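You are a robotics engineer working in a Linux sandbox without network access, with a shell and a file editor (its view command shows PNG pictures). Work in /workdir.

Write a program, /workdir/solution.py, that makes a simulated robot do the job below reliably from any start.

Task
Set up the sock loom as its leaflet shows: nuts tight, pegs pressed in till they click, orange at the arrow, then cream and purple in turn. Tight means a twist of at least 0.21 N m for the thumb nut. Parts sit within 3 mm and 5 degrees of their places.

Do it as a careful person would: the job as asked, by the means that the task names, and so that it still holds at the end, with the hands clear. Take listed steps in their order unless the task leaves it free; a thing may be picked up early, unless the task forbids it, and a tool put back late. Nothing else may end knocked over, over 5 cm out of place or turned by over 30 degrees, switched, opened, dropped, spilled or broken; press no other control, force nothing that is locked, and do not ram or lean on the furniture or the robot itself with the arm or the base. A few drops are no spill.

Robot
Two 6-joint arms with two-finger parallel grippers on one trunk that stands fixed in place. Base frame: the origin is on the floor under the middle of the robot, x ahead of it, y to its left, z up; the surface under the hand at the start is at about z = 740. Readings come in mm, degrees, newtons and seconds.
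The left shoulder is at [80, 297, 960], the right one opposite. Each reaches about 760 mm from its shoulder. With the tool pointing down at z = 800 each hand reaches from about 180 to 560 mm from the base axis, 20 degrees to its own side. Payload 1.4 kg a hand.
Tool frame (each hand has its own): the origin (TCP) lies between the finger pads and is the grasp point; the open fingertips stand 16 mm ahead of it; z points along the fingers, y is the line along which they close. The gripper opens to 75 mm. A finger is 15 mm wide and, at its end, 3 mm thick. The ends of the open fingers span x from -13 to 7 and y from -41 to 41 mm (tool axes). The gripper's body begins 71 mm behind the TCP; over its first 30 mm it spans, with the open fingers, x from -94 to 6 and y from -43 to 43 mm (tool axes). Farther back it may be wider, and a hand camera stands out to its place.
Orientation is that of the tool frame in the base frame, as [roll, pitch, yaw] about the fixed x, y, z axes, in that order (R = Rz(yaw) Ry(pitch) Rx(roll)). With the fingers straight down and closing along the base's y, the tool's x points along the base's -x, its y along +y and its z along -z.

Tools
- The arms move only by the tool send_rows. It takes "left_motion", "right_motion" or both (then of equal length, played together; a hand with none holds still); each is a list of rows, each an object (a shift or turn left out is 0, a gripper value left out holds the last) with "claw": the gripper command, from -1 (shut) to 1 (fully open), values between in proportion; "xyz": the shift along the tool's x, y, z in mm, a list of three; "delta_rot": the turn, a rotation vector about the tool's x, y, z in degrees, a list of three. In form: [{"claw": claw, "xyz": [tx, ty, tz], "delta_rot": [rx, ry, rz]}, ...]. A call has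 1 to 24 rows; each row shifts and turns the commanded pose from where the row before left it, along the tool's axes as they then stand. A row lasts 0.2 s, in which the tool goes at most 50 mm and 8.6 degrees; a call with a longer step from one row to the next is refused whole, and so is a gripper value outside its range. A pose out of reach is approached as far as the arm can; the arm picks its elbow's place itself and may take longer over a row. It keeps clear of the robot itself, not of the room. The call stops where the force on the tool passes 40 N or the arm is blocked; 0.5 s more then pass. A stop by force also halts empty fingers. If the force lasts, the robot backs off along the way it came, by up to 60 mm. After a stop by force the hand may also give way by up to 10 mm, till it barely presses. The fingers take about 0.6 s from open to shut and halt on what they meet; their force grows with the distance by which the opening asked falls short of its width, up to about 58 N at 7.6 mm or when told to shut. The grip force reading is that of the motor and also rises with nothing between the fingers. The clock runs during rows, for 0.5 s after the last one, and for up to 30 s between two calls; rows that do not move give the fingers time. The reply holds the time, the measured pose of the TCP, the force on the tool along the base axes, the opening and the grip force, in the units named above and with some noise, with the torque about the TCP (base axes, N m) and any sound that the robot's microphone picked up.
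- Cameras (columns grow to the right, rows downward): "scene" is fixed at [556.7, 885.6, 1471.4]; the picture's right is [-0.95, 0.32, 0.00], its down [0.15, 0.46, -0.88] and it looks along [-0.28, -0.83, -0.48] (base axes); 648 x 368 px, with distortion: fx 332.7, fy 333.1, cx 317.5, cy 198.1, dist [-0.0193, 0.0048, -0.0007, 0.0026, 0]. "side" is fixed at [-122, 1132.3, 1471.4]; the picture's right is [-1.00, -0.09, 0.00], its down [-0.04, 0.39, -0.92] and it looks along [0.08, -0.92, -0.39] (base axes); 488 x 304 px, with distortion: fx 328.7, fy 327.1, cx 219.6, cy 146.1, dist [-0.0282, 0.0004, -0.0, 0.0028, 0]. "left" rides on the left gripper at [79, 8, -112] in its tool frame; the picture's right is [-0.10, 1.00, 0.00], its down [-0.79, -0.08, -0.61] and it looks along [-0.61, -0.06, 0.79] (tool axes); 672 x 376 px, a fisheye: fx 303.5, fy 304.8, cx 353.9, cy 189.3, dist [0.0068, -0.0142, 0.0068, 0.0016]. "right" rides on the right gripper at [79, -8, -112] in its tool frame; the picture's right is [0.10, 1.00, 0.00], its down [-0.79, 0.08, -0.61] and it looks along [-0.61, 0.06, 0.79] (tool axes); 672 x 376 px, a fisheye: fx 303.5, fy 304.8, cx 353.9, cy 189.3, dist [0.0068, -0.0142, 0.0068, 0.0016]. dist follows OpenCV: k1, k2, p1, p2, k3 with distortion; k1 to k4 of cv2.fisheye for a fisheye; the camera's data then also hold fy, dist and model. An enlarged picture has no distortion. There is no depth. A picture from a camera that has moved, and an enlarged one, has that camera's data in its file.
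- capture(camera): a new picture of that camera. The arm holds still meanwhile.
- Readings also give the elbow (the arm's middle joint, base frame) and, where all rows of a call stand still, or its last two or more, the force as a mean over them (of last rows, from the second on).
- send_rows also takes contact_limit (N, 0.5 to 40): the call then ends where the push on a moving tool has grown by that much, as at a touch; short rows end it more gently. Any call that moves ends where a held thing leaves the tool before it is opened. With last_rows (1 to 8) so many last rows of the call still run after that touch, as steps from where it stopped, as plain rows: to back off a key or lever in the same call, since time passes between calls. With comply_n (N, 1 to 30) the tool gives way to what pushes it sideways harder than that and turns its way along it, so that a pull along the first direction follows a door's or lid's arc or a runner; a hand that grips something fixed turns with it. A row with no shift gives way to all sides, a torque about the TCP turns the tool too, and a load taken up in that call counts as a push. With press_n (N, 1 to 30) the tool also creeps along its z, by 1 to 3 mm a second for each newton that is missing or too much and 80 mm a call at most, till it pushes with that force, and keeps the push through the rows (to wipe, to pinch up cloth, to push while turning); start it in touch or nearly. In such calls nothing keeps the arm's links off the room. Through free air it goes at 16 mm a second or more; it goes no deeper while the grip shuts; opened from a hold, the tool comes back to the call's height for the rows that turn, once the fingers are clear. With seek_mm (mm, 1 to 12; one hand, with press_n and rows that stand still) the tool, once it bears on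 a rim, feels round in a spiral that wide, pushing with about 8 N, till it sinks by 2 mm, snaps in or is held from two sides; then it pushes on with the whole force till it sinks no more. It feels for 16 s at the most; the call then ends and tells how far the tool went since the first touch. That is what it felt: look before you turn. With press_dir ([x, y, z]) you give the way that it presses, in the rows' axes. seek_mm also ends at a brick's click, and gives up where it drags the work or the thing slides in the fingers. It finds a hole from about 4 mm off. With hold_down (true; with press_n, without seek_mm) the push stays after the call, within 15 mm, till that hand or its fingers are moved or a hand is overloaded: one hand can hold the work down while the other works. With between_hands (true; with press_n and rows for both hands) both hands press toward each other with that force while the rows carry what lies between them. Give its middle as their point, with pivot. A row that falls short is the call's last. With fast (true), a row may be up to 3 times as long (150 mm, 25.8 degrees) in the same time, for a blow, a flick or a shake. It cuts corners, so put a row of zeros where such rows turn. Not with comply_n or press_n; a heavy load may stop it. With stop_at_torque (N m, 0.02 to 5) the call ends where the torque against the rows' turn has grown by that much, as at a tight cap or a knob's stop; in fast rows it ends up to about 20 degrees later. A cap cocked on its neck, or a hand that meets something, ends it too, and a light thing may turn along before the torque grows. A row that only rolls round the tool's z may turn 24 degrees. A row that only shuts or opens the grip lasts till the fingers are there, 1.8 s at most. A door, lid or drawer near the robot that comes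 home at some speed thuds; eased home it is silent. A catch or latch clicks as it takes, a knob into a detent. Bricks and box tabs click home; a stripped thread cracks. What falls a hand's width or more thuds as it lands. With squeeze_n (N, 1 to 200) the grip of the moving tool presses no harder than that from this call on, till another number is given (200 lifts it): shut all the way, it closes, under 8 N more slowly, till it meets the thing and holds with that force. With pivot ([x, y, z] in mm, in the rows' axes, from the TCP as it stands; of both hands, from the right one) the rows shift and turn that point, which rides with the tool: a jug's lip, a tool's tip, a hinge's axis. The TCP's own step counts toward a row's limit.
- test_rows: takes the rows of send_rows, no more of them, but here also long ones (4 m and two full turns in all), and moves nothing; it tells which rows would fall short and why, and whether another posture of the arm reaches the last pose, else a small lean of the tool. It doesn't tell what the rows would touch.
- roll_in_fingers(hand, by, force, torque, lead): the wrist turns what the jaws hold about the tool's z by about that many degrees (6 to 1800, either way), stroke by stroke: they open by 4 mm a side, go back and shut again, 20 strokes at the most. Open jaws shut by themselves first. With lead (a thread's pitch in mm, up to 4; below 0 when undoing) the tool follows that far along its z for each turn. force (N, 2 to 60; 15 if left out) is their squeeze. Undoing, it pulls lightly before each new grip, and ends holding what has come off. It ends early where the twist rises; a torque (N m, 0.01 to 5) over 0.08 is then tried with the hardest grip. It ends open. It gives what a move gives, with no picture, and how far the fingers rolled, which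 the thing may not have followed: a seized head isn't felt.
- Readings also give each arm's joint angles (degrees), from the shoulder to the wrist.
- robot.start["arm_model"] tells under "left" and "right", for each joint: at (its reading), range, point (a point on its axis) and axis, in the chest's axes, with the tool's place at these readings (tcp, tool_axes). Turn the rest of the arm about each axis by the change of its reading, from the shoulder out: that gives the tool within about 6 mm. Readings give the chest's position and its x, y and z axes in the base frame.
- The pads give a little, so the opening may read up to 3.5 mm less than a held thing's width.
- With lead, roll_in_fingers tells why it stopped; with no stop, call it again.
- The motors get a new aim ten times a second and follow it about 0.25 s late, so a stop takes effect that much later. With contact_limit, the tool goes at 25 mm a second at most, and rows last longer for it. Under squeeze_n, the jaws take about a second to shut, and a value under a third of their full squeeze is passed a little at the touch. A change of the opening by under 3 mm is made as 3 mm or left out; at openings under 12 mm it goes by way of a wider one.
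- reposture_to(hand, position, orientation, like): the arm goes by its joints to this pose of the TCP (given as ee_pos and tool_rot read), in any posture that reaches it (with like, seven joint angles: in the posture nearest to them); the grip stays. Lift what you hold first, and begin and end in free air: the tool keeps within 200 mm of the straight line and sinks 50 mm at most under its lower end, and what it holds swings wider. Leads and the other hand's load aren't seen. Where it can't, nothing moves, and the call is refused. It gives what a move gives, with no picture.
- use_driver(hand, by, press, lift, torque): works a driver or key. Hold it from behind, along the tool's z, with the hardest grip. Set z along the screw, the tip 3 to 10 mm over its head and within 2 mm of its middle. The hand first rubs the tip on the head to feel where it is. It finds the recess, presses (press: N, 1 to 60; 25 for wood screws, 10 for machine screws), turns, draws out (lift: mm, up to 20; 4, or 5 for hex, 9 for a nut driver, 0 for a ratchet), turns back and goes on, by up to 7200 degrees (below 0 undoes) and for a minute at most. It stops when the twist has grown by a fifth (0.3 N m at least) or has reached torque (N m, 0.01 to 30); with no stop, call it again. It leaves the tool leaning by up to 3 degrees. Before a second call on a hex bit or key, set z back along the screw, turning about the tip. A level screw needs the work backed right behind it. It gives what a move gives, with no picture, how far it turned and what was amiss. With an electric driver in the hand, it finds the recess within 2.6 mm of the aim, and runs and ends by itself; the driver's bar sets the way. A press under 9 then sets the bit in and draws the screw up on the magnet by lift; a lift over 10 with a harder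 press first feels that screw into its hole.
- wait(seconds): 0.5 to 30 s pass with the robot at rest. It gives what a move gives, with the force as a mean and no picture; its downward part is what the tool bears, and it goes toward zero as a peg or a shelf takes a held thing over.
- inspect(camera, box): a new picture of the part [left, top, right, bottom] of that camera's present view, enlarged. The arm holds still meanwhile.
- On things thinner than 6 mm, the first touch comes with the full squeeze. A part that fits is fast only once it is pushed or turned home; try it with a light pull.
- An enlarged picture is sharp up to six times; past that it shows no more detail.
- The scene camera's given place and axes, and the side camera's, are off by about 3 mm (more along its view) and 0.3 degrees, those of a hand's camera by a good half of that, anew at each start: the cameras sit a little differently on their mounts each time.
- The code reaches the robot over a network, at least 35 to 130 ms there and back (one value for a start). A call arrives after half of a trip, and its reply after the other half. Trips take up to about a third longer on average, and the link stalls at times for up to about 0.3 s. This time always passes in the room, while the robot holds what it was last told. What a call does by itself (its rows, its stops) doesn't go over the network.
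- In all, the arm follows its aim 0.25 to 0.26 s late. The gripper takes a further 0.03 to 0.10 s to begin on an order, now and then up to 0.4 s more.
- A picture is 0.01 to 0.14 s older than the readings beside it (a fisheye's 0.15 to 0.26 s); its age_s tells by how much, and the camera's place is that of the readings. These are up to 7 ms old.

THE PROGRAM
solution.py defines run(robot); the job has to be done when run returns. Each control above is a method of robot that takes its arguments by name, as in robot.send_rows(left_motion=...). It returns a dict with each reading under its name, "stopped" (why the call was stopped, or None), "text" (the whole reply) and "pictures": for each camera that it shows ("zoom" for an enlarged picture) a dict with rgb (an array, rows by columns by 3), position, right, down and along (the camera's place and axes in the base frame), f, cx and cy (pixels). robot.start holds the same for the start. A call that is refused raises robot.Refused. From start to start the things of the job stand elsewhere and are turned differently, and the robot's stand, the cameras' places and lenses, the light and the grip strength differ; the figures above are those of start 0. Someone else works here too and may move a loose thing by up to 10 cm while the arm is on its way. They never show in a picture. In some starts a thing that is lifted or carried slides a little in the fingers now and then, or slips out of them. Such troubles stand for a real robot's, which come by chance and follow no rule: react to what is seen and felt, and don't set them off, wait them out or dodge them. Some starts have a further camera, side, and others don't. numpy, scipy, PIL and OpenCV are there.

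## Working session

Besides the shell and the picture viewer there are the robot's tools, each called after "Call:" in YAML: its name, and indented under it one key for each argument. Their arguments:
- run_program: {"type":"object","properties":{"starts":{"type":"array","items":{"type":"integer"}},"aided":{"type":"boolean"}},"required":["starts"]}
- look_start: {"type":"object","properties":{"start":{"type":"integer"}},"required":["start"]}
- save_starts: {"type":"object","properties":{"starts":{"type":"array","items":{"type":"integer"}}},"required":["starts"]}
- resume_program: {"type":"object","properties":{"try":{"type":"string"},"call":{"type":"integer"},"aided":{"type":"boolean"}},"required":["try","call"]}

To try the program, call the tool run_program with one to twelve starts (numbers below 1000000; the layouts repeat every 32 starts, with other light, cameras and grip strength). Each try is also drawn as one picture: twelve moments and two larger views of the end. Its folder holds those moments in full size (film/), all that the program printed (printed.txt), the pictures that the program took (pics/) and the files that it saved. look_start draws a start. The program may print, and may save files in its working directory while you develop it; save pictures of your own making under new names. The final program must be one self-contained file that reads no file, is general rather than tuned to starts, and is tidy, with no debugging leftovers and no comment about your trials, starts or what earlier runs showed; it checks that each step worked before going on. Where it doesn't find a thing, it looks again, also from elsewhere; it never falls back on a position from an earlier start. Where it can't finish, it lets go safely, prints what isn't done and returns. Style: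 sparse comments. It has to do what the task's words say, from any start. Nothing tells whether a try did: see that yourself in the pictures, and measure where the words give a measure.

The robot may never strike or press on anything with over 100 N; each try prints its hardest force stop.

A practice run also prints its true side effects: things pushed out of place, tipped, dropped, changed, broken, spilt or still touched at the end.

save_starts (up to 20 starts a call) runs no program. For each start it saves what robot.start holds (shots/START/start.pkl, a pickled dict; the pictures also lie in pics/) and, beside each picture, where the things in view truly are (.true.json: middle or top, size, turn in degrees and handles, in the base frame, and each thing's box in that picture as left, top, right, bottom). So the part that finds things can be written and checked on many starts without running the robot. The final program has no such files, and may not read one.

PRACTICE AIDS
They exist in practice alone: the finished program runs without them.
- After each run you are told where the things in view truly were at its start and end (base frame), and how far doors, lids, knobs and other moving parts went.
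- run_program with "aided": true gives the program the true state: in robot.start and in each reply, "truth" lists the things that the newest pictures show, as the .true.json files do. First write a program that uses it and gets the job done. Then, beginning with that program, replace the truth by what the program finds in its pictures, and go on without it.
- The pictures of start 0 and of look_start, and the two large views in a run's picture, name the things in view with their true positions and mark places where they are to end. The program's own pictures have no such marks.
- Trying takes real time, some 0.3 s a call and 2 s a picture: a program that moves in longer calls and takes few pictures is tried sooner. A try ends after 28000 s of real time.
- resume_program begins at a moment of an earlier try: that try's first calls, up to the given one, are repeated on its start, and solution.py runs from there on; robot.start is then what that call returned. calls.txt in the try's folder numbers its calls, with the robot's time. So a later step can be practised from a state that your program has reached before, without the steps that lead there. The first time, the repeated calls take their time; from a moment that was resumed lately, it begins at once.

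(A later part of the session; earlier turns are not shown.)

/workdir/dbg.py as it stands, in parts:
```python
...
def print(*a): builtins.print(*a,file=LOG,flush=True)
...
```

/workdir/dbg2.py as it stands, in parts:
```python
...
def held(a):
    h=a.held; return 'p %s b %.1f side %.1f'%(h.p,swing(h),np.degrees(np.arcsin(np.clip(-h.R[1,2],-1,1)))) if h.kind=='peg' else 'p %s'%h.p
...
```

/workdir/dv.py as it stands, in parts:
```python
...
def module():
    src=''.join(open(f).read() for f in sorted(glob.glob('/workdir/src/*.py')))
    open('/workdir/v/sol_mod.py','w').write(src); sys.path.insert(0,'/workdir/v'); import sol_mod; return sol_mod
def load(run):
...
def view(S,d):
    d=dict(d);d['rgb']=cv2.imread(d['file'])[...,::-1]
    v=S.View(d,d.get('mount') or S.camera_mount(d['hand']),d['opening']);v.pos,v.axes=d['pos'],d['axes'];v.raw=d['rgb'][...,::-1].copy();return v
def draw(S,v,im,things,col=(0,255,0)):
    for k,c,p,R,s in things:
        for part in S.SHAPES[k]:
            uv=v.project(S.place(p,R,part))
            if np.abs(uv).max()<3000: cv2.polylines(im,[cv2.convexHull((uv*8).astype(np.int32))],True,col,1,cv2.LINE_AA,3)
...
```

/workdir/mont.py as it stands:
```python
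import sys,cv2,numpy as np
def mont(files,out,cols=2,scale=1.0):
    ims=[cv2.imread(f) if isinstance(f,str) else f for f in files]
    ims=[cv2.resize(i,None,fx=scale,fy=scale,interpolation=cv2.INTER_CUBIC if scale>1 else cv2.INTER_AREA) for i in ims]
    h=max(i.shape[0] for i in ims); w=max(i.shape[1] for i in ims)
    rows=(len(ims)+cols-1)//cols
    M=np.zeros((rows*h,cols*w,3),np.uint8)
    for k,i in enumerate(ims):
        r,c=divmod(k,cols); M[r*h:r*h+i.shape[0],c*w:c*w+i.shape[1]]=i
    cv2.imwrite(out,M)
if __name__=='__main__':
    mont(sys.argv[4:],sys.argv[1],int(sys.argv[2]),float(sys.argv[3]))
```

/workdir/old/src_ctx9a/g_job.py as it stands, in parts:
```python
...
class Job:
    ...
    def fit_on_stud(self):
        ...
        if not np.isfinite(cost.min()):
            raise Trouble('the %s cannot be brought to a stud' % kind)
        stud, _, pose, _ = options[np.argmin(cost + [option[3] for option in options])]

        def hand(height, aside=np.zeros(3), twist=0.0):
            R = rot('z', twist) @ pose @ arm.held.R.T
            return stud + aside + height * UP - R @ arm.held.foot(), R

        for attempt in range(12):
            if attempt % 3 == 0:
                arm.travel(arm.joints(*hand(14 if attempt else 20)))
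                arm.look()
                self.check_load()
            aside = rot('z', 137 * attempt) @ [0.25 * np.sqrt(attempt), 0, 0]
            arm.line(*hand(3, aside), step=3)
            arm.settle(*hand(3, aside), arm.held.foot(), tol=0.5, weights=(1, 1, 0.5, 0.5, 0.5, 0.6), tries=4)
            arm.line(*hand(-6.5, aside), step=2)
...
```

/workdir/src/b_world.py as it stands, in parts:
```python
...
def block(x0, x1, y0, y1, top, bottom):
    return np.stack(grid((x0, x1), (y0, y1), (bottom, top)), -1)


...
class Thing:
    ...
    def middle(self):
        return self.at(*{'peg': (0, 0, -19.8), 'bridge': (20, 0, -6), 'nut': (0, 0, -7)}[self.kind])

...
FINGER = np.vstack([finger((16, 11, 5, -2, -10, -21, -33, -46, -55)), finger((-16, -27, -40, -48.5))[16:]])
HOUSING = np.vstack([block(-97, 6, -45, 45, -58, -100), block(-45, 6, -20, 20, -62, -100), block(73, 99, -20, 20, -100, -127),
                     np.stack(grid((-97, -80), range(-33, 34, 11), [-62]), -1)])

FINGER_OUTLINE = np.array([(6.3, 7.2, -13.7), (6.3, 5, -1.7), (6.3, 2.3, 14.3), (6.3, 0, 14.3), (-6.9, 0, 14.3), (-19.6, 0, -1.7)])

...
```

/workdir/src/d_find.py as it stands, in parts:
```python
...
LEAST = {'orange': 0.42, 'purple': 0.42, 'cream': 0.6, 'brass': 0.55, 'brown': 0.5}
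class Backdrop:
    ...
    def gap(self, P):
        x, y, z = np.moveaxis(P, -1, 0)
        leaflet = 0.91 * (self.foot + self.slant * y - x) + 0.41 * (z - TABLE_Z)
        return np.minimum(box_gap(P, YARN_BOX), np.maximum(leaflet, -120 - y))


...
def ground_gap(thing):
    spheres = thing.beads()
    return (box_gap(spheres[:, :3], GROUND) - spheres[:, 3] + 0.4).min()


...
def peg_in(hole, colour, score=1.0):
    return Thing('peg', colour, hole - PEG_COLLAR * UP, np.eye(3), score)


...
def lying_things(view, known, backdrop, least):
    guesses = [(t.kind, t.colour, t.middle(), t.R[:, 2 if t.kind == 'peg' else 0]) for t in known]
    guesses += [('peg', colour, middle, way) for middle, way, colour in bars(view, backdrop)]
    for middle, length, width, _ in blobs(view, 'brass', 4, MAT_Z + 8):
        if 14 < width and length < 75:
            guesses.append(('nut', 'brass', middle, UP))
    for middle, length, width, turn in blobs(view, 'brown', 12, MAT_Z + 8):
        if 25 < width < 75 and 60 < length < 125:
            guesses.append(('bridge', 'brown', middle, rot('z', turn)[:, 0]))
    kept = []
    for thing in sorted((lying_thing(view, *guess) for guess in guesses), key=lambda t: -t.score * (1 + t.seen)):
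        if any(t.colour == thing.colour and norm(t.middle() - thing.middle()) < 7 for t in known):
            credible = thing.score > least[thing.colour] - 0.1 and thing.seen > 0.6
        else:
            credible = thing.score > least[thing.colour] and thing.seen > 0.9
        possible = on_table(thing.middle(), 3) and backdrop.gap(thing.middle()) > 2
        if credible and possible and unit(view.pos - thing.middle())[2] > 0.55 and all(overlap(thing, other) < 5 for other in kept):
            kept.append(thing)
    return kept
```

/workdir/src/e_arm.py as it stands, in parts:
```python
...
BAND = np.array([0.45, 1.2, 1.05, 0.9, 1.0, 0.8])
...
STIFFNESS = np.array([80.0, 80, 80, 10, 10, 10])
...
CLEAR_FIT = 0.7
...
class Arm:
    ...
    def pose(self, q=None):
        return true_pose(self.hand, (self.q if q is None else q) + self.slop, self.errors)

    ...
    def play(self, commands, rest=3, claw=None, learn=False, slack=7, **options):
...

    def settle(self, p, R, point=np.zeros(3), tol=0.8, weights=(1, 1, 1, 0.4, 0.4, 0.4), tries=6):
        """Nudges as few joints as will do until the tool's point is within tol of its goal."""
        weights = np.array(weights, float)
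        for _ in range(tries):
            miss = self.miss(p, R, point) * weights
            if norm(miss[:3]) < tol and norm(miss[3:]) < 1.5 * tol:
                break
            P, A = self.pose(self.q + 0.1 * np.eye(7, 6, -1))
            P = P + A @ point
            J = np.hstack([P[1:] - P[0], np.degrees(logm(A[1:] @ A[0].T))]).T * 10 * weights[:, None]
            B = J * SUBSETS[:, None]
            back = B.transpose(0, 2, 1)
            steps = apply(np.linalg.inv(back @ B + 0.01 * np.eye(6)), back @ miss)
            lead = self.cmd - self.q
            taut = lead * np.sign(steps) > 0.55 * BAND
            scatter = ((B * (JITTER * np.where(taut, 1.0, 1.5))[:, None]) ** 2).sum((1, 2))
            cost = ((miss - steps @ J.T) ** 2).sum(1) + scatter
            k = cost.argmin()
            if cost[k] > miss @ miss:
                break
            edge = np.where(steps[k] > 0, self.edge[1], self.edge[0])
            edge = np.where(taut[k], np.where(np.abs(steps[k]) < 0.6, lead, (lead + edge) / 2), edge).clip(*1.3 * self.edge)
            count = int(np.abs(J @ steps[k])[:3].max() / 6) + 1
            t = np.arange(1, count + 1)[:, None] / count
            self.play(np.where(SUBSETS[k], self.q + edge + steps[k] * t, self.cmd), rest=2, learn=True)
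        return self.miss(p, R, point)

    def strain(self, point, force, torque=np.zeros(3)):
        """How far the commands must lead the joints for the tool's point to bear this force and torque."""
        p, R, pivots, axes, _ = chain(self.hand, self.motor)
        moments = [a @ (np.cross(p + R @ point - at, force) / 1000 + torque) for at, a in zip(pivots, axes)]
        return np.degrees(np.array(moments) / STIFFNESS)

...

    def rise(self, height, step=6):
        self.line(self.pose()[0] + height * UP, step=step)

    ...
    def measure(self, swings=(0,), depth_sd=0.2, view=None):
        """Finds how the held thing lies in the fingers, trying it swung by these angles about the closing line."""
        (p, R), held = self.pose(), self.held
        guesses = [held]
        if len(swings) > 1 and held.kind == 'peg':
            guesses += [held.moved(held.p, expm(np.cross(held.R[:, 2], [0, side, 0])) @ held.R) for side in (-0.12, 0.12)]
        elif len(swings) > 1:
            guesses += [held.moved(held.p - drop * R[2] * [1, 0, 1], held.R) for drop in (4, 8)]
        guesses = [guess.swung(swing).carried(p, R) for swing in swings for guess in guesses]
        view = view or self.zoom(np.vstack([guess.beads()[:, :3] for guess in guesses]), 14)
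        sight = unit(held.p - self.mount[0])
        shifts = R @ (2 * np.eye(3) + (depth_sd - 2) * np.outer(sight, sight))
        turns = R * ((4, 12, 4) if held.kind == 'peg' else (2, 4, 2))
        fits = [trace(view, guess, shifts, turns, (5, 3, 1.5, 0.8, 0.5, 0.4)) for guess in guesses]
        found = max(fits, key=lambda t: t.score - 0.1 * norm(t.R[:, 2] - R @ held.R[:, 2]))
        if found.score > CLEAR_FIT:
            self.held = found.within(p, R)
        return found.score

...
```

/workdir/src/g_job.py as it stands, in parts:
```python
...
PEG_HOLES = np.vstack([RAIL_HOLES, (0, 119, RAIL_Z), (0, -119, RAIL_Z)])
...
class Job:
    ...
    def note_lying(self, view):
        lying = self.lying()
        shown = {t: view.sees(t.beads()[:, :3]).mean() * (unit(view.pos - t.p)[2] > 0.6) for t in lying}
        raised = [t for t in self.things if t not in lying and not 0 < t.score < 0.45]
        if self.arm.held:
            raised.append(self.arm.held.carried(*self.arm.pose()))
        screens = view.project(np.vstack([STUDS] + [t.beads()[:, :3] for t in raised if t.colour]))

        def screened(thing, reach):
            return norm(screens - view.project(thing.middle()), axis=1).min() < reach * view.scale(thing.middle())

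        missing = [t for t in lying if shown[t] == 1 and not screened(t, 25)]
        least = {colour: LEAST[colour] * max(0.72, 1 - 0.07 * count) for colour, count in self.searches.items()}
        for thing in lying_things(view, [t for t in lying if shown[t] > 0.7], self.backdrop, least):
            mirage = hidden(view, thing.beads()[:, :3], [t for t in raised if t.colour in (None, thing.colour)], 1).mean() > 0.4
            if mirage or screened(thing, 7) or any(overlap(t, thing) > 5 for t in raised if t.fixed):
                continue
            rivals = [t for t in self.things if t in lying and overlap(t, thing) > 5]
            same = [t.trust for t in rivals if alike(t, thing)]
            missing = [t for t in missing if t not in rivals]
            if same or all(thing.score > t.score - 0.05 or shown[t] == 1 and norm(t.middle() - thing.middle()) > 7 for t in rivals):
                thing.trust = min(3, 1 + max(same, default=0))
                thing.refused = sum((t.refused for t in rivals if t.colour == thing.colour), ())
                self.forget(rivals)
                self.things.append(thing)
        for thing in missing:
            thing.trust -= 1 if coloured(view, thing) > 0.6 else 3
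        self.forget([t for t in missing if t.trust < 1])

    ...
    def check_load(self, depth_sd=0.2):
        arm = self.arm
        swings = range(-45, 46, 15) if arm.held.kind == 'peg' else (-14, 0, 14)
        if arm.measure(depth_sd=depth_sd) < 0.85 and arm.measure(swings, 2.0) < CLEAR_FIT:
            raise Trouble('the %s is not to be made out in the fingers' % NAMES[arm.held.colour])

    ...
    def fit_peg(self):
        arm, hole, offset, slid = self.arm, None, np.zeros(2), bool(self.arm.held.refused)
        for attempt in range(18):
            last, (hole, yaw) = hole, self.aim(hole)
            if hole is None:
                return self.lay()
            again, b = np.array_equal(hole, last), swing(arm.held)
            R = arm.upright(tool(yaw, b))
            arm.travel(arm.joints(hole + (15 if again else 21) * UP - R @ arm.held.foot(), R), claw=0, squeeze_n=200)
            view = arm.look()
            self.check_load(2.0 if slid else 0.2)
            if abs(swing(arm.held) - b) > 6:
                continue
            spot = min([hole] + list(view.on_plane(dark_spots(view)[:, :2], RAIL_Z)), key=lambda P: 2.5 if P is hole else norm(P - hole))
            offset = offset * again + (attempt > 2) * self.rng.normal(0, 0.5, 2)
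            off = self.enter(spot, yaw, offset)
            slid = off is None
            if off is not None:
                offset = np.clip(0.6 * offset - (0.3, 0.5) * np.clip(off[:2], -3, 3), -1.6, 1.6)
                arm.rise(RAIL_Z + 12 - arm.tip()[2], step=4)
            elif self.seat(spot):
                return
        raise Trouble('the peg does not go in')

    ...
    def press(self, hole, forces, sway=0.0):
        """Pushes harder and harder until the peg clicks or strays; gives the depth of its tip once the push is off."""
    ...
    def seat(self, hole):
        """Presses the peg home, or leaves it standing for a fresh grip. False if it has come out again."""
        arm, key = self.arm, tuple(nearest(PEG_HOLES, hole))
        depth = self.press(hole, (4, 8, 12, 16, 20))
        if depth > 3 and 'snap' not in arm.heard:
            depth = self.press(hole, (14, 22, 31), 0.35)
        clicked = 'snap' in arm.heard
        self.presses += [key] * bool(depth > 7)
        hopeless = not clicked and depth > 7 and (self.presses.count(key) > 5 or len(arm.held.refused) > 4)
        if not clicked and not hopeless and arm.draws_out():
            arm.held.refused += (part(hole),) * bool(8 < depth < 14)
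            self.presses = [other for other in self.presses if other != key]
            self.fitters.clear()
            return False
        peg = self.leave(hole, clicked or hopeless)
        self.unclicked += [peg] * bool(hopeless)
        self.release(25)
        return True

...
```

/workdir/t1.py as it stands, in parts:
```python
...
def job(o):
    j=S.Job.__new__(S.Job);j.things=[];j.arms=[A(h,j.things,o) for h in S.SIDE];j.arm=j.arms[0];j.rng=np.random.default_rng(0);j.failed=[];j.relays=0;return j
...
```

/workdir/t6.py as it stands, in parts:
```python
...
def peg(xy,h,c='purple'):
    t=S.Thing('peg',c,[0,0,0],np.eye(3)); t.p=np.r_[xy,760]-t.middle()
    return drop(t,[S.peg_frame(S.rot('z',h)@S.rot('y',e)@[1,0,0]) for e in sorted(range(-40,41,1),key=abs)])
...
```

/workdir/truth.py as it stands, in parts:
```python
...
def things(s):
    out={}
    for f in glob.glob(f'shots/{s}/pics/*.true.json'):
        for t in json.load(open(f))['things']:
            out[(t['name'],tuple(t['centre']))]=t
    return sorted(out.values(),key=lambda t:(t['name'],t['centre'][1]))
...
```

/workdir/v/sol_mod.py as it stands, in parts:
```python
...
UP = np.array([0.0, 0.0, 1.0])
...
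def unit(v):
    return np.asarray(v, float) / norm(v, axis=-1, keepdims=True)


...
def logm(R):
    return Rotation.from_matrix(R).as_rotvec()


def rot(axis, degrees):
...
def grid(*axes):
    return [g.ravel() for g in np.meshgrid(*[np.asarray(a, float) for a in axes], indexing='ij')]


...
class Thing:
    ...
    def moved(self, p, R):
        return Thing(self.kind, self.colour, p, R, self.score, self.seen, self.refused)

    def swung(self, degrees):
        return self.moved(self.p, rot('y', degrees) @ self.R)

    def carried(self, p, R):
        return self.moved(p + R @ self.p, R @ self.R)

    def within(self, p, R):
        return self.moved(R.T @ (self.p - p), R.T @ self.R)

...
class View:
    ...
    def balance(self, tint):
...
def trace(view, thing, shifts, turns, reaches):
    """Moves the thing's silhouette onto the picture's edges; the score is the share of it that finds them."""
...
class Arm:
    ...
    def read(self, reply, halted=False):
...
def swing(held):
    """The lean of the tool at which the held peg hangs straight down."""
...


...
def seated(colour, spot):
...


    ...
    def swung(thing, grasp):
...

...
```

```bash
cd /workdir && grep -n "v27[0-9]\|v28[0-9]\|v3[0-3][0-9]\|enter \[  0\|Trouble\|PICK\|rock\|press" runs/036_start23/log.txt | sed -n '/v27[0-9]/,$p' | cut -c1-130 | head -64; python3 dv.py 036_start23 4 0.45 279t 283t 285t 300t 325t 329t 333t 337t
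```

```text
299:   draws_out False  w 12.8 t2559 v270
300:t2563 PICK right cream STAND [ 32.9  -0.  790. ] h-180 e90 s0.50 yaw 30 lean 25 side 0 open 23 w 13 cost 6.0 d0.7 head v270
302:   press F 20 depth 9.2 none ()
303:   rock F 31 depth 9.1 none ()
304:   draws_out True  w 13.3 t2610 v275
307:      measure 0.76 p [-4.3  0.   6.3] b 46.7 side 0.7 v276
308:      measure 0.71 p [-1.5  0.   8.4] b 32.6 side 1.7 v278
309:      measure 0.91 p [-1.6  0.3  8.2] b 41.3 side 0.6 v279
310:      measure 0.44 p [-1.6  0.3  8.2] b 41.3 side 0.6 v280
311:   enter [  0. 119.] yaw 40 q2 78 [0. 0.] seen [ 1.2  0.4 -1.2] miss
312:      measure 0.80 p [-1.6  0.2  8.2] b 41.3 side 0.8 v282
313:      measure 0.82 p [-1.5  0.1  8. ] b 40.8 side 0.9 v283
314:      measure 0.42 p [-1.5  0.1  8. ] b 40.8 side 0.9 v284
315:   enter [  0. 119.] yaw 40 q2 77 [-0.3 -0.2] seen [ 1.1  0.2 -2.3] miss
316:      measure 0.85 p [-1.5  0.1  8. ] b 41.7 side 0.9 v286
317:      measure 0.87 p [-1.2  0.   7.6] b 40.8 side 1.1 v287
318:      measure 0.47 p [-1.2  0.   7.6] b 40.8 side 1.1 v288
319:   enter [  0. 119.] yaw 41 q2 77 [-0.6 -0.2] seen [ 1.   0.3 -2.4] miss
322:   enter [  0. 119.] yaw 41 q2 79 [-1.2 -0.4] seen [ 0.6 -0.  -2.4] miss
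326:   enter [  0. 119.] yaw 40 q2 78 [-0.1 -1.3] seen [ 5.8 -1.4  0.1] miss
329:   enter [  0. 119.] yaw 40 q2 80 [-0.2 -0. ] seen [ 0.6  0.1 -2.2] miss
330:      measure 0.87 p [-1.5  0.1  7.5] b 43.1 side 1.1 v300
331:      measure 0.42 p [-1.5  0.1  7.5] b 43.1 side 1.1 v301
332:   enter [  0. 119.] yaw 40 q2 81 [-0.3 -0.4] seen [ 0.7  0.2 -2.3] miss
333:      measure 0.86 p [-1.4  0.2  7.5] b 43.1 side 1.0 v303
334:      measure 0.45 p [-1.4  0.2  7.5] b 43.1 side 1.0 v304
335:   enter [  0. 119.] yaw 40 q2 81 [-0.1  0.3] seen [ 1.3 -0.4 -0.9] miss
336:      measure 0.90 p [-1.6  0.2  7.4] b 43.9 side 1.2 v306
337:      measure 0.42 p [-1.6  0.2  7.4] b 43.9 side 1.2 v307
338:   enter [  0. 119.] yaw 40 q2 82 [0.1 1. ] seen [ 0.9  0.2 -2.3] miss
339:      measure 0.88 p [-1.6  0.1  7.4] b 44.4 side 1.3 v309
340:      measure 0.47 p [-1.6  0.1  7.4] b 44.4 side 1.3 v310
341:   enter [  0. 119.] yaw 40 q2 83 [-0.1 -0.4] seen [ 0.5  0.2 -2.4] miss
342:      measure 0.90 p [-1.7  0.1  7.4] b 44.6 side 1.3 v312
343:      measure 0.44 p [-1.7  0.1  7.4] b 44.6 side 1.3 v313
344:   enter [  0. 119.] yaw 40 q2 84 [ 0.1 -0.8] seen [ 1.   0.2 -2.3] miss
345:      measure 0.88 p [-1.6  0.2  7.4] b 44.9 side 1.4 v315
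346:      measure 0.43 p [-1.6  0.2  7.4] b 44.9 side 1.4 v316
347:   enter [  0. 119.] yaw 40 q2 84 [-0.5 -0.3] seen [ 1.   0.4 -2.4] miss
348:      measure 0.89 p [-1.6  0.3  7.4] b 44.9 side 1.0 v318
349:      measure 0.44 p [-1.6  0.3  7.4] b 44.9 side 1.0 v319
350:   enter [  0. 119.] yaw 40 q2 84 [ 0.1 -0.6] seen [ 1.1 -0.4 -2.7] miss
351:      measure 0.91 p [-1.6  0.2  7.4] b 45.2 side 1.4 v321
352:      measure 0.43 p [-1.6  0.2  7.4] b 45.2 side 1.4 v322
353:   enter [  0. 119.] yaw 40 q2 84 [-0.3 -0.4] seen [ 1.7  0.3 -2.6] miss
354:      measure 0.71 p [-1.6  0.4  7.4] b 40.2 side 1.2 v324
355:      measure 0.84 p [-2.1  0.3  7.7] b 47.7 side 1.2 v325
356:      measure 0.40 p [-2.1  0.3  7.7] b 47.7 side 1.2 v326
357:   enter [  0. 119.] yaw 40 q2 88 [-0.8 -1.1] seen [ 0.5 -0.3 -2.6] miss
358:      measure 0.80 p [-2.1  0.2  7.7] b 46.9 side 1.7 v328
359:      measure 0.78 p [-2.1  0.3  7.8] b 47.0 side 1.3 v329
360:      measure 0.36 p [-2.1  0.3  7.8] b 47.0 side 1.3 v330
361:   enter [  0. 119.] yaw 40 q2 87 [-0.7 -0.9] seen [ 1.7 -0.2 -0.9] miss
362:      measure 0.77 p [-2.1  0.3  7.8] b 47.1 side 1.5 v332
363:      measure 0.76 p [-2.2  0.3  7.7] b 48.2 side 1.5 v333
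364:      measure 0.35 p [-2.2  0.3  7.7] b 48.2 side 1.5 v334
365:   enter [  0. 119.] yaw 40 q2 89 [-1.2 -0.9] seen [ 1.2  0.2 -2.4] miss
366:      measure 0.78 p [-2.2  0.3  7.7] b 48.3 side 1.5 v336
367:      measure 0.77 p [-2.4  0.3  7.9] b 49.1 side 1.5 v337
368:      measure 0.35 p [-2.4  0.3  7.9] b 49.1 side 1.5 v338
369:   enter [  0. 119.] yaw 40 q2 90 [-1.7 -0.3] seen [ 1.1  0.1 -2.5] miss
370:Trouble: the peg does not go in
371:   recover t2869 [ -6.  114.3 831.9] w 13.3 v339 
372:   draws_out True  w 13.3 t2872 v339
```

View /workdir/v/a.png

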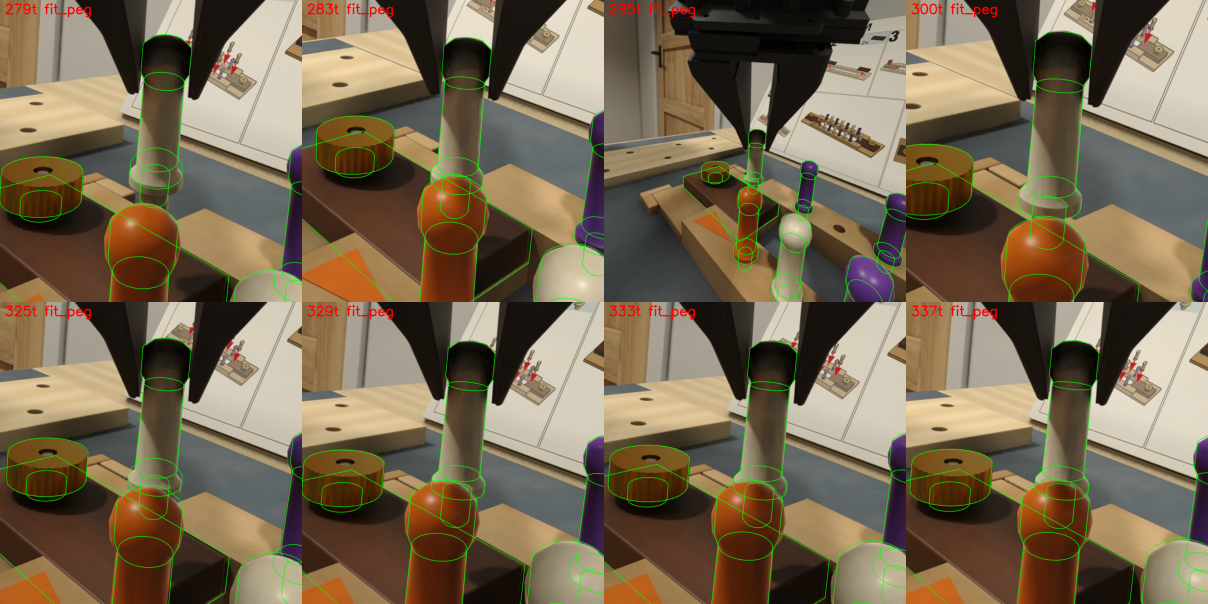

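```bash
cd /workdir && cat > t35.py <<'E'
# held-peg fits that scored low: do extra head guesses find a better one?
import dv,numpy as np,glob,re,cv2,sys,time
from mont import mont
S=dv.module()
from sol_mod import *
np.set_printoptions(precision=1,suppress=True,linewidth=170)
ims=[]
for f in sorted(glob.glob('runs/036_*/log.txt')):
    run=f.split('/')[1]; V=None; L=open(f).read().split('\n')
    for i,l in enumerate(L):
        m=re.match(r'\s+measure ([\d.]+) p .* b .* v(\d+)',l)
        if not m or float(m.group(1))>0.85 or L[i+1].startswith('   enter'): continue
        if 'measure' in L[i+1] and not L[i+2].startswith('   enter') and int(L[i+1].split('v')[-1])==int(m.group(2))+1: continue
        if run=='036_start23' and (int(m.group(2))>110): continue
        V=V or dv.load(run); d=V[int(m.group(2))]; v=dv.view(S,d); v.balance(d['tint'])
        k,c,hp,hR,s=d['held']; held=Thing(k,c,hp,hR); p,R=d['tool']
        sight=unit(held.p-d['mount'][0]); shifts=R@(2*np.eye(3)); turns=R*(4,12,4)
        out=[]
        for dx,dz in ((0,0),(4,0),(-4,0),(0,-4),(0,4),(4,-4),(-4,4),(4,4),(-4,-4)):
            g=[held.moved(held.p+[dx,0,dz],held.R).swung(b).carried(p,R) for b in range(-60,61,15)]
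            best=max((trace(v,t,shifts,turns,(5,3,1.5,.8,.5,.4)) for t in g),key=lambda t:t.score); out.append(best)
        b=max(out,key=lambda t:t.score); w=b.within(p,R)
        print(run[4:],l.strip()[8:],'| prior',held.p,'->',' '.join('%.2f'%t.score for t in out),w.p,'b %.0f'%swing(w),flush=True)
        im=v.raw; dv.draw(S,v,im,[(k,c,b.p,b.R,0)]); im=im[::-1,::-1].copy(); cv2.putText(im,'%s %s'%(run[9:],m.group(2)),(10,40),0,1.3,(0,0,255),2); ims.append(cv2.resize(im,(400,400)))
mont(ims[:32],'v/a.png',8,0.5)
E
python3 t35.py; python3 - <<'E'
import glob,collections
H=collections.Counter()
for f in glob.glob('/workdir/runs/03[46]_*/log.txt'):
    n=0
    for l in open(f):
        if 'PICK' in l: n=0
        if l.startswith('   enter'):
            n+=1
            if 'IN' in l: H[n]+=1; n=0
print(sorted(H.items()))
E
```

```text
start16 0.84 p [-2.2  0.3  8.6] b 9.3 side -8.7 v162 | prior [-2.9  0.5  9.4] -> 0.81 0.85 0.58 0.64 0.78 0.85 0.71 0.61 0.61 [ 0.2 -0.1  5.5] b 7
start18 0.84 p [ 3.7 -0.3 12.3] b 28.3 side -7.7 v62 | prior [ 4.1 -0.3 12.4] -> 0.84 0.78 0.86 0.83 0.80 0.80 0.81 0.75 0.96 [ 1.1  0.1 10.2] b 35
start19 0.84 p [ 2.3  0.5 12.2] b 26.3 side 7.1 v78 | prior [ 5.  -0.3 12.3] -> 0.70 0.72 0.97 0.87 0.73 0.67 0.98 0.74 0.93 [-1.4 -0.1 13.9] b 32
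start19 0.85 p [-1.4  0.4  9.8] b 25.2 side -3.9 v244 | prior [-0.1  0.3 10.7] -> 0.88 0.98 0.85 0.92 0.94 0.98 0.83 0.76 0.82 [1.5 0.1 8.6] b 21
start20 0.66 p [-1.7  0.2 10.5] b 28.0 side -0.0 v97 | prior [-1.7  0.2 10.5] -> 0.77 0.72 0.76 0.77 0.60 0.68 0.75 0.63 0.58 [-1.3  0.1  9.9] b 100
start20 0.36 p [-0.1 -0.2 10.4] b -13.0 side 0.0 v112 | prior [-0.1 -0.2 10.4] -> 0.28 0.30 0.28 0.27 0.28 0.33 0.86 0.69 0.25 [-3.6  0.3 14.4] b -35
start20 0.83 p [ 1.7  0.2 10.9] b 6.6 side 5.6 v136 | prior [ 1.9 -0.3 11.7] -> 0.83 0.84 0.81 0.83 0.80 0.79 0.74 0.58 0.82 [2.6 0.1 9.6] b 6
start21 0.84 p [-0.2  0.1 12.5] b 94.0 side 1.3 v96 | prior [ 0.1 -0.8 11.5] -> 0.85 0.66 0.77 0.81 0.83 0.76 0.77 0.63 0.64 [-0.1  0.2 12.2] b 94
start22 0.85 p [ 0.7  0.5 12.6] b -27.3 side 1.8 v64 | prior [-1.3  1.1 11.3] -> 0.85 0.79 0.47 0.18 0.79 0.87 0.79 0.80 0.49 [3.9 0.5 8. ] b -28
start23 0.77 p [-1.9  0.2 10.6] b 24.7 side -0.2 v54 | prior [-4.3 -0.6 10.6] -> 0.77 0.75 0.99 0.98 0.72 0.74 0.96 0.75 0.99 [-6.7 -0.   9.4] b 38
start23 0.79 p [-0.3  0.1 11.7] b 18.0 side 0.2 v57 | prior [-0.4  0.3 11.6] -> 0.79 0.76 0.86 0.79 0.75 0.74 0.77 0.71 0.93 [-6.5  0.1  9.1] b 38
start23 0.78 p [-1.9  0.2 10.5] b 27.3 side 0.1 v60 | prior [-1.   0.2 11.3] -> 0.75 0.73 0.98 0.90 0.81 0.76 0.77 0.72 0.97 [-7.4 -0.1 10.3] b 39
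start23 0.77 p [-1.8  0.3 10.9] b 26.7 side -0.2 v63 | prior [-1.5  0.3 10.8] -> 0.84 0.74 0.96 0.83 0.76 0.79 0.80 0.79 0.94 [-7.6  0.  10.7] b 39
start23 0.75 p [-2.1  1.4 10.8] b 7.6 side -6.8 v79 | prior [-1.8  0.3 10.9] -> 0.71 0.73 0.81 0.72 0.70 0.73 0.76 0.74 0.78 [-7.2 -0.2  9.7] b -28
start23 0.73 p [-4.9 -0.3  7.8] b 0.1 side 1.4 v82 | prior [-3.7  0.6  9.2] -> 0.76 0.72 0.79 0.85 0.89 0.67 0.88 0.76 0.76 [-0.3 -0.4 15.2] b -38
start23 0.83 p [-5.3 -0.1  7.8] b 3.8 side 1.2 v84 | prior [-4.9 -0.3  7.8] -> 0.72 0.66 0.72 0.75 0.77 0.76 0.82 0.72 0.68 [-9.5 -0.2 11.9] b -35
start23 0.80 p [-5.  -4.   8.1] b -1.1 side 7.5 v86 | prior [-5.3 -0.1  7.8] -> 0.87 0.77 0.78 0.71 0.79 0.79 0.91 0.81 0.89 [-9.7 -0.1 12.1] b -36
start23 0.77 p [-4.3 -4.   8.5] b 19.1 side 5.1 v88 | prior [-5.  -4.   8.1] -> 0.74 0.75 0.68 0.74 0.70 0.80 0.93 0.73 0.71 [-8.1 -0.5 11.7] b 107
start23 0.78 p [-3.8 -2.9  9. ] b -14.8 side 4.7 v91 | prior [-4.3 -4.   8.5] -> 0.66 0.64 0.72 0.82 0.72 0.67 0.73 0.81 0.66 [-2.3 -3.   5.8] b -3
start23 0.84 p [-4.3 -3.8  8.5] b -13.4 side 4.8 v93 | prior [-3.8 -2.9  9. ] -> 0.75 0.71 0.73 0.69 0.79 0.79 0.78 0.74 0.74 [-1.3 -3.9  3.9] b -14
start23 0.74 p [-4.6 -3.   8.8] b 25.5 side 9.1 v95 | prior [-4.3 -3.8  8.5] -> 0.76 0.82 0.69 0.68 0.78 0.77 0.78 0.82 0.63 [-2.4 -2.3  6.8] b -14
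start23 0.77 p [-5.6 -1.1  7.9] b 15.3 side 1.2 v98 | prior [-4.6 -3.   8.8] -> 0.69 0.75 0.96 0.69 0.73 0.77 0.94 0.72 0.83 [-7.8 -0.3 11. ] b 106
start23 0.75 p [-5.4  0.8  8.4] b 17.6 side -3.6 v101 | prior [-5.7  0.1  7.8] -> 0.66 0.73 0.71 0.63 0.81 0.64 0.71 0.79 0.76 [-5.6 -1.  11.8] b -41
start23 0.73 p [-6.2  0.8  8.5] b 19.7 side -3.6 v105 | prior [-6.   0.4  7.9] -> 0.68 0.75 0.75 0.74 0.78 0.86 0.71 0.72 0.69 [-2.9  0.   3.7] b -37
start23 0.75 p [-6.1  0.5  8.2] b 24.1 side -2.0 v109 | prior [-6.3  0.1  8.4] -> 0.72 0.78 0.77 0.75 0.80 0.84 0.80 0.77 0.80 [-3.  -0.3  3.8] b -37
start24 0.85 p [-1.5  0.1  8.1] b 23.6 side 2.7 v236 | prior [-1.8  0.2  8.4] -> 0.85 0.86 0.82 0.86 0.82 0.88 0.79 0.96 0.73 [0.8 0.2 9. ] b 19
start27 0.82 p [-3.9  0.2 11.7] b 55.7 side -10.2 v69 | prior [-3.2  0.4 11. ] -> 0.82 0.93 0.81 0.81 0.93 0.77 0.81 0.90 0.79 [-0.9  0.2 10.5] b 46
[(1, 304), (2, 64), (3, 24), (4, 3), (5, 1), (6, 1), (8, 1)]
```

View /workdir/v/a.png

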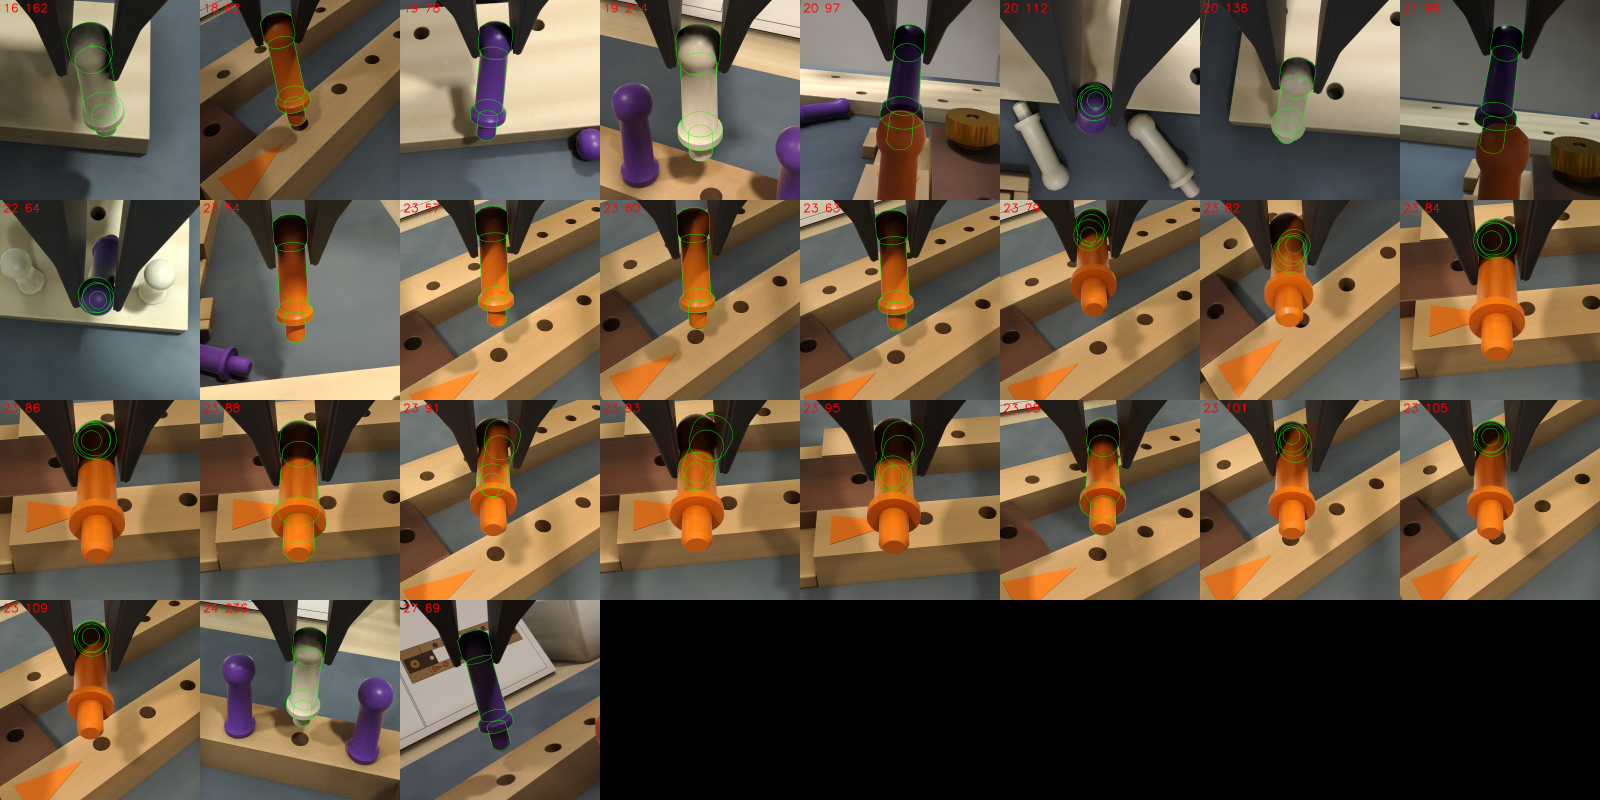

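```bash
cd /workdir && python3 - <<'E'
import re
def sub(f,a,b):
    s=open(f).read(); assert s.count(a)==1,(f,a,s.count(a)); open(f,'w').write(s.replace(a,b))
# camera edges
sub('src/b_world.py',"""HOUSING = np.vstack([block(-97, 6, -45, 45, -58, -100), block(-45, 6, -20, 20, -62, -100), block(73, 99, -20, 20, -100, -127),
                     np.stack(grid((-97, -80), range(-33, 34, 11), [-62]), -1)])

""","""HOUSING = np.vstack([block(-97, 6, -45, 45, -58, -100), block(-45, 6, -20, 20, -62, -100),
                     np.stack(grid((-97, -80), range(-33, 34, 11), [-62]), -1),
                     np.stack(grid((73, 99), range(-20, 21, 10), (-100, -127)), -1)])
""")
# jacobian
sub('src/e_arm.py',"""    def settle(self, p, R, point""",'''    def jacobian(self, point):
        """How the tool's point shifts and turns for a degree of each joint."""
        P, A = self.pose(self.q + 0.1 * np.eye(7, 6, -1))
        P = P + A @ point
        return np.hstack([P[1:] - P[0], np.degrees(logm(A[1:] @ A[0].T))]).T * 10

    def settle(self, p, R, point''')
sub('src/e_arm.py',"""            P, A = self.pose(self.q + 0.1 * np.eye(7, 6, -1))
            P = P + A @ point
            J = np.hstack([P[1:] - P[0], np.degrees(logm(A[1:] @ A[0].T))]).T * 10 * weights[:, None]
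""","""            J = self.jacobian(point) * weights[:, None]
""")
s=open('src/e_arm.py').read()
a=s.index('    def strain(self'); b=s.index('    def rise(self')
s=s[:a]+'''    def strain(self, point, force):
        """How far the commands must lead the joints for the tool's point to bear this force."""
        moments = force @ np.degrees(self.jacobian(point)[:3]) / 1000
        return np.degrees(moments / STIFFNESS)

    def push(self, point, force, sway=0.0):
        """Presses the tool's point down; with a sway it also tugs the held peg's head to and fro, to work it in."""
        def with_friction(lead):
            return lead + np.clip(lead / 0.5, -1, 1) * BAND

        rocking = np.zeros((1, 6))
        if sway:
            tugs = rot('z', 157.5 * np.arange(10))[..., 0] * sway * np.r_[[1] * 8, 0.6, 0.3, ][:, None]
            rocking = np.vstack([rocking, with_friction(self.strain(self.held.p, tugs)).repeat(2, 0), rocking])
        self.play(self.motor + with_friction(self.strain(point, -force * UP)) + rocking, rest=2, slack=40)

'''.replace('0.3, ]','0.3]')+s[b:]
open('src/e_arm.py','w').write(s)
sub('src/e_arm.py',"""for side in (-0.12, 0.12)]
""","""for side in (-0.12, 0.12)]
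            guesses += [held.moved(held.p + [x, 0, z], held.R) for x, z in ((4, 0), (-4, 0), (4, -4), (-4, -4), (-4, 4), (4, 4))]
""")
# job
sub('src/g_job.py',"""        swings = range(-45, 46, 15) if arm.held.kind == 'peg' else (-14, 0, 14)
        if arm.measure(depth_sd=depth_sd) < 0.85 and arm.measure(swings, 2.0) < CLEAR_FIT:
""","""        swings, sure, least = (range(-45, 91, 15), 0.91, 0.82) if arm.held.kind == 'peg' else ((-14, 0, 14), 0.85, CLEAR_FIT)
        if arm.measure(depth_sd=depth_sd) < sure and arm.measure(swings, 2.0) < least:
""")
sub('src/g_job.py',"for attempt in range(18):","for attempt in range(12):")
sub('src/g_job.py',"""            depth = self.press(hole, (14, 22, 31), 0.35)
        clicked = 'snap' in arm.heard
        self.presses += [key] * bool(depth > 7)
        hopeless = not clicked and depth > 7 and (self.presses.count(key) > 5 or len(arm.held.refused) > 4)
""","""            depth = self.press(hole, (14, 22, 31), min(1.8 + 1.6 * self.presses.count(key), 5))
        clicked = 'snap' in arm.heard
        self.presses += [key] * bool(depth > 3)
        hopeless = not clicked and depth > 7 and (self.presses.count(key) > 7 or len(arm.held.refused) > 4)
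""")
sub('src/g_job.py',"max(0.72, 1 - 0.07 * count)","max(0.8, 1 - 0.07 * count)")
sub('src/d_find.py',"""        if any(t.colour == thing.colour and norm(t.middle() - thing.middle()) < 7 for t in known):
            credible = thing.score > least[thing.colour] - 0.1 and thing.seen > 0.6
        else:
            credible = thing.score > least[thing.colour] and thing.seen > 0.9
""","""        free = ground_gap(thing) > -2 and backdrop.gap(thing.middle()) > 5
        bar = (least if free else LEAST)[thing.colour]
        if any(t.colour == thing.colour and norm(t.middle() - thing.middle()) < 7 for t in known):
            credible = thing.score > min(bar, LEAST[thing.colour] - 0.1) and thing.seen > 0.6
        else:
            credible = thing.score > bar and thing.seen > 0.9
""")
E
cat > t36.py <<'E'
from t18 import *
for o in ((440,-90),(540,-140),(390,-90)):
  for x,y,h in ((161,-178,90),(167,-178,90),(155,-160,90),(164,-200,80),(164,-150,100),(165,-225,90),(165,-300,90),(170,-300,90),(170,178,90),(178,160,90),(172,-60,90)):
    j=job(o); u=peg((x,y),h)
    j.things[:]=[u]+[S.seated(c,s) for c in ('brown','brass') for s in S.STUDS]+[S.peg_in(p,'cream') for p in S.PEG_HOLES[:14]]
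    for t in j.things[1:]:
        t.fixed=True
        if t.kind=='nut': t.p[2]=786
    for a in j.arms: a.backdrop.foot=186.
    print(o,(x,y,h),best(j,u),flush=True)
E
head -20 t1.py; python3 t36.py
```

```text
from ds import *
import time
class Fake:
    start=None
class A(S.Arm):
    def __init__(s,hand,things,o):
        s.hand=hand;s.things=things;s.errors=np.zeros(len(S.ERROR_SD));s.errors[S.ORIGIN]=S.LOOM_GUESS-np.array(o+(0,));s.slop=np.zeros(6);s.q=S.PARK;s.opening=30;s.held=None;s.daring=0.0;s.backdrop=S.Backdrop()
def job(o):
    j=S.Job.__new__(S.Job);j.things=[];j.arms=[A(h,j.things,o) for h in S.SIDE];j.arm=j.arms[0];j.rng=np.random.default_rng(0);j.failed=[];j.relays=0;return j
if __name__=='__main__':
  print(len(S.WALLS))
  for o in ((440,-90),(590,-40),(440,-240),(390,-140),(540,-190)):
    j=job(o);print(o)
    for a in j.arms:
        t=time.time();c=S.insertions(a,S.PEG_HOLES,S.PEG_PAD,S.PEG_LEANS)[0];print(a.hand,c.min(1).round(0),S.PEG_LEANS[c.argmin(1)],'%.1f'%(time.time()-t))
        print('   strokes',[(round(r[0],1),r[1] is not None and len(r[1])) for r in [S.strokes(a,s+S.UP) for s in S.STUDS]])
        for b,goal in ((-70,15),(100,15),(-80,35),(0,35)):
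            a.held=S.Thing('peg','cream',S.PEG_PAD,S.rot('y',b)@np.diag([1,-1,-1.]));t=time.time()
            p,R,out,gain=S.plan_swipe(a,goal);print('   swipe',b,goal,p[-1].round(0),out[:2],'gain',gain,len(p),'%.1f'%(time.time()-t),end=';')
        print()
(440, -90) (161, -178, 90) d2 c17 r y0 L40 s-1 o59 w51 q94
(440, -90) (167, -178, 90) d3 c31 r y0 L40 s-1 o67 w51 q94
(440, -90) (155, -160, 90) d0 c7 r y-90 L12 s18 o19 w10 q77
(440, -90) (164, -200, 80) d3 c24 r y-2 L40 s-1 o59 w51 q95
(440, -90) (164, -150, 100) d2 c21 r y2 L40 s-1 o59 w51 q94
(440, -90) (165, -225, 90) d0 c11 r y0 L45 s-1 o59 w51 q101
(440, -90) (165, -300, 90) d2 c19 r y0 L40 s-1 o59 w51 q92
(440, -90) (170, -300, 90) NONE
(440, -90) (170, 178, 90) d0 c2 l y0 L40 s-1 o67 w51 q73
(440, -90) (178, 160, 90) d0 c4 l y0 L40 s-1 o67 w51 q67
(440, -90) (172, -60, 90) d0 c4 r y0 L40 s-1 o67 w51 q82
(540, -140) (161, -178, 90) d2 c22 r y0 L45 s-1 o59 w51 q63
(540, -140) (167, -178, 90) d3 c38 r y0 L40 s-1 o67 w51 q47
(540, -140) (155, -160, 90) d0 c13 r y-8 L40 s-1 o59 w51 q54
(540, -140) (164, -200, 80) d3 c31 r y-2 L40 s-1 o59 w51 q48
(540, -140) (164, -150, 100) d2 c27 r y2 L40 s-1 o59 w51 q50
(540, -140) (165, -225, 90) d0 c14 r y0 L45 s-1 o59 w51 q59
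(540, -140) (165, -300, 90) d2 c35 r y0 L40 s-1 o59 w51 q32
(540, -140) (170, -300, 90) NONE
(540, -140) (170, 178, 90) NONE
(540, -140) (178, 160, 90) NONE
(540, -140) (172, -60, 90) d0 c23 r y55 L41 s-19 o38 w10 q45
(390, -90) (161, -178, 90) d2 c17 r y0 L40 s-1 o59 w51 q110
(390, -90) (167, -178, 90) d3 c31 r y0 L40 s-1 o67 w51 q109
(390, -90) (155, -160, 90) d0 c6 r y-90 L12 s18 o19 w10 q96
(390, -90) (164, -200, 80) d3 c24 r y-2 L40 s-1 o59 w51 q111
(390, -90) (164, -150, 100) d2 c21 r y2 L40 s-1 o59 w51 q110
(390, -90) (165, -225, 90) d0 c11 r y0 L45 s-1 o59 w51 q116
(390, -90) (165, -300, 90) d2 c19 r y0 L40 s-1 o59 w51 q108
(390, -90) (170, -300, 90) NONE
(390, -90) (170, 178, 90) d0 c1 l y0 L30 s-1 o67 w51 q76
(390, -90) (178, 160, 90) d0 c2 l y0 L35 s-1 o67 w51 q79
(390, -90) (172, -60, 90) d0 c4 r y0 L40 s-1 o67 w51 q99
```

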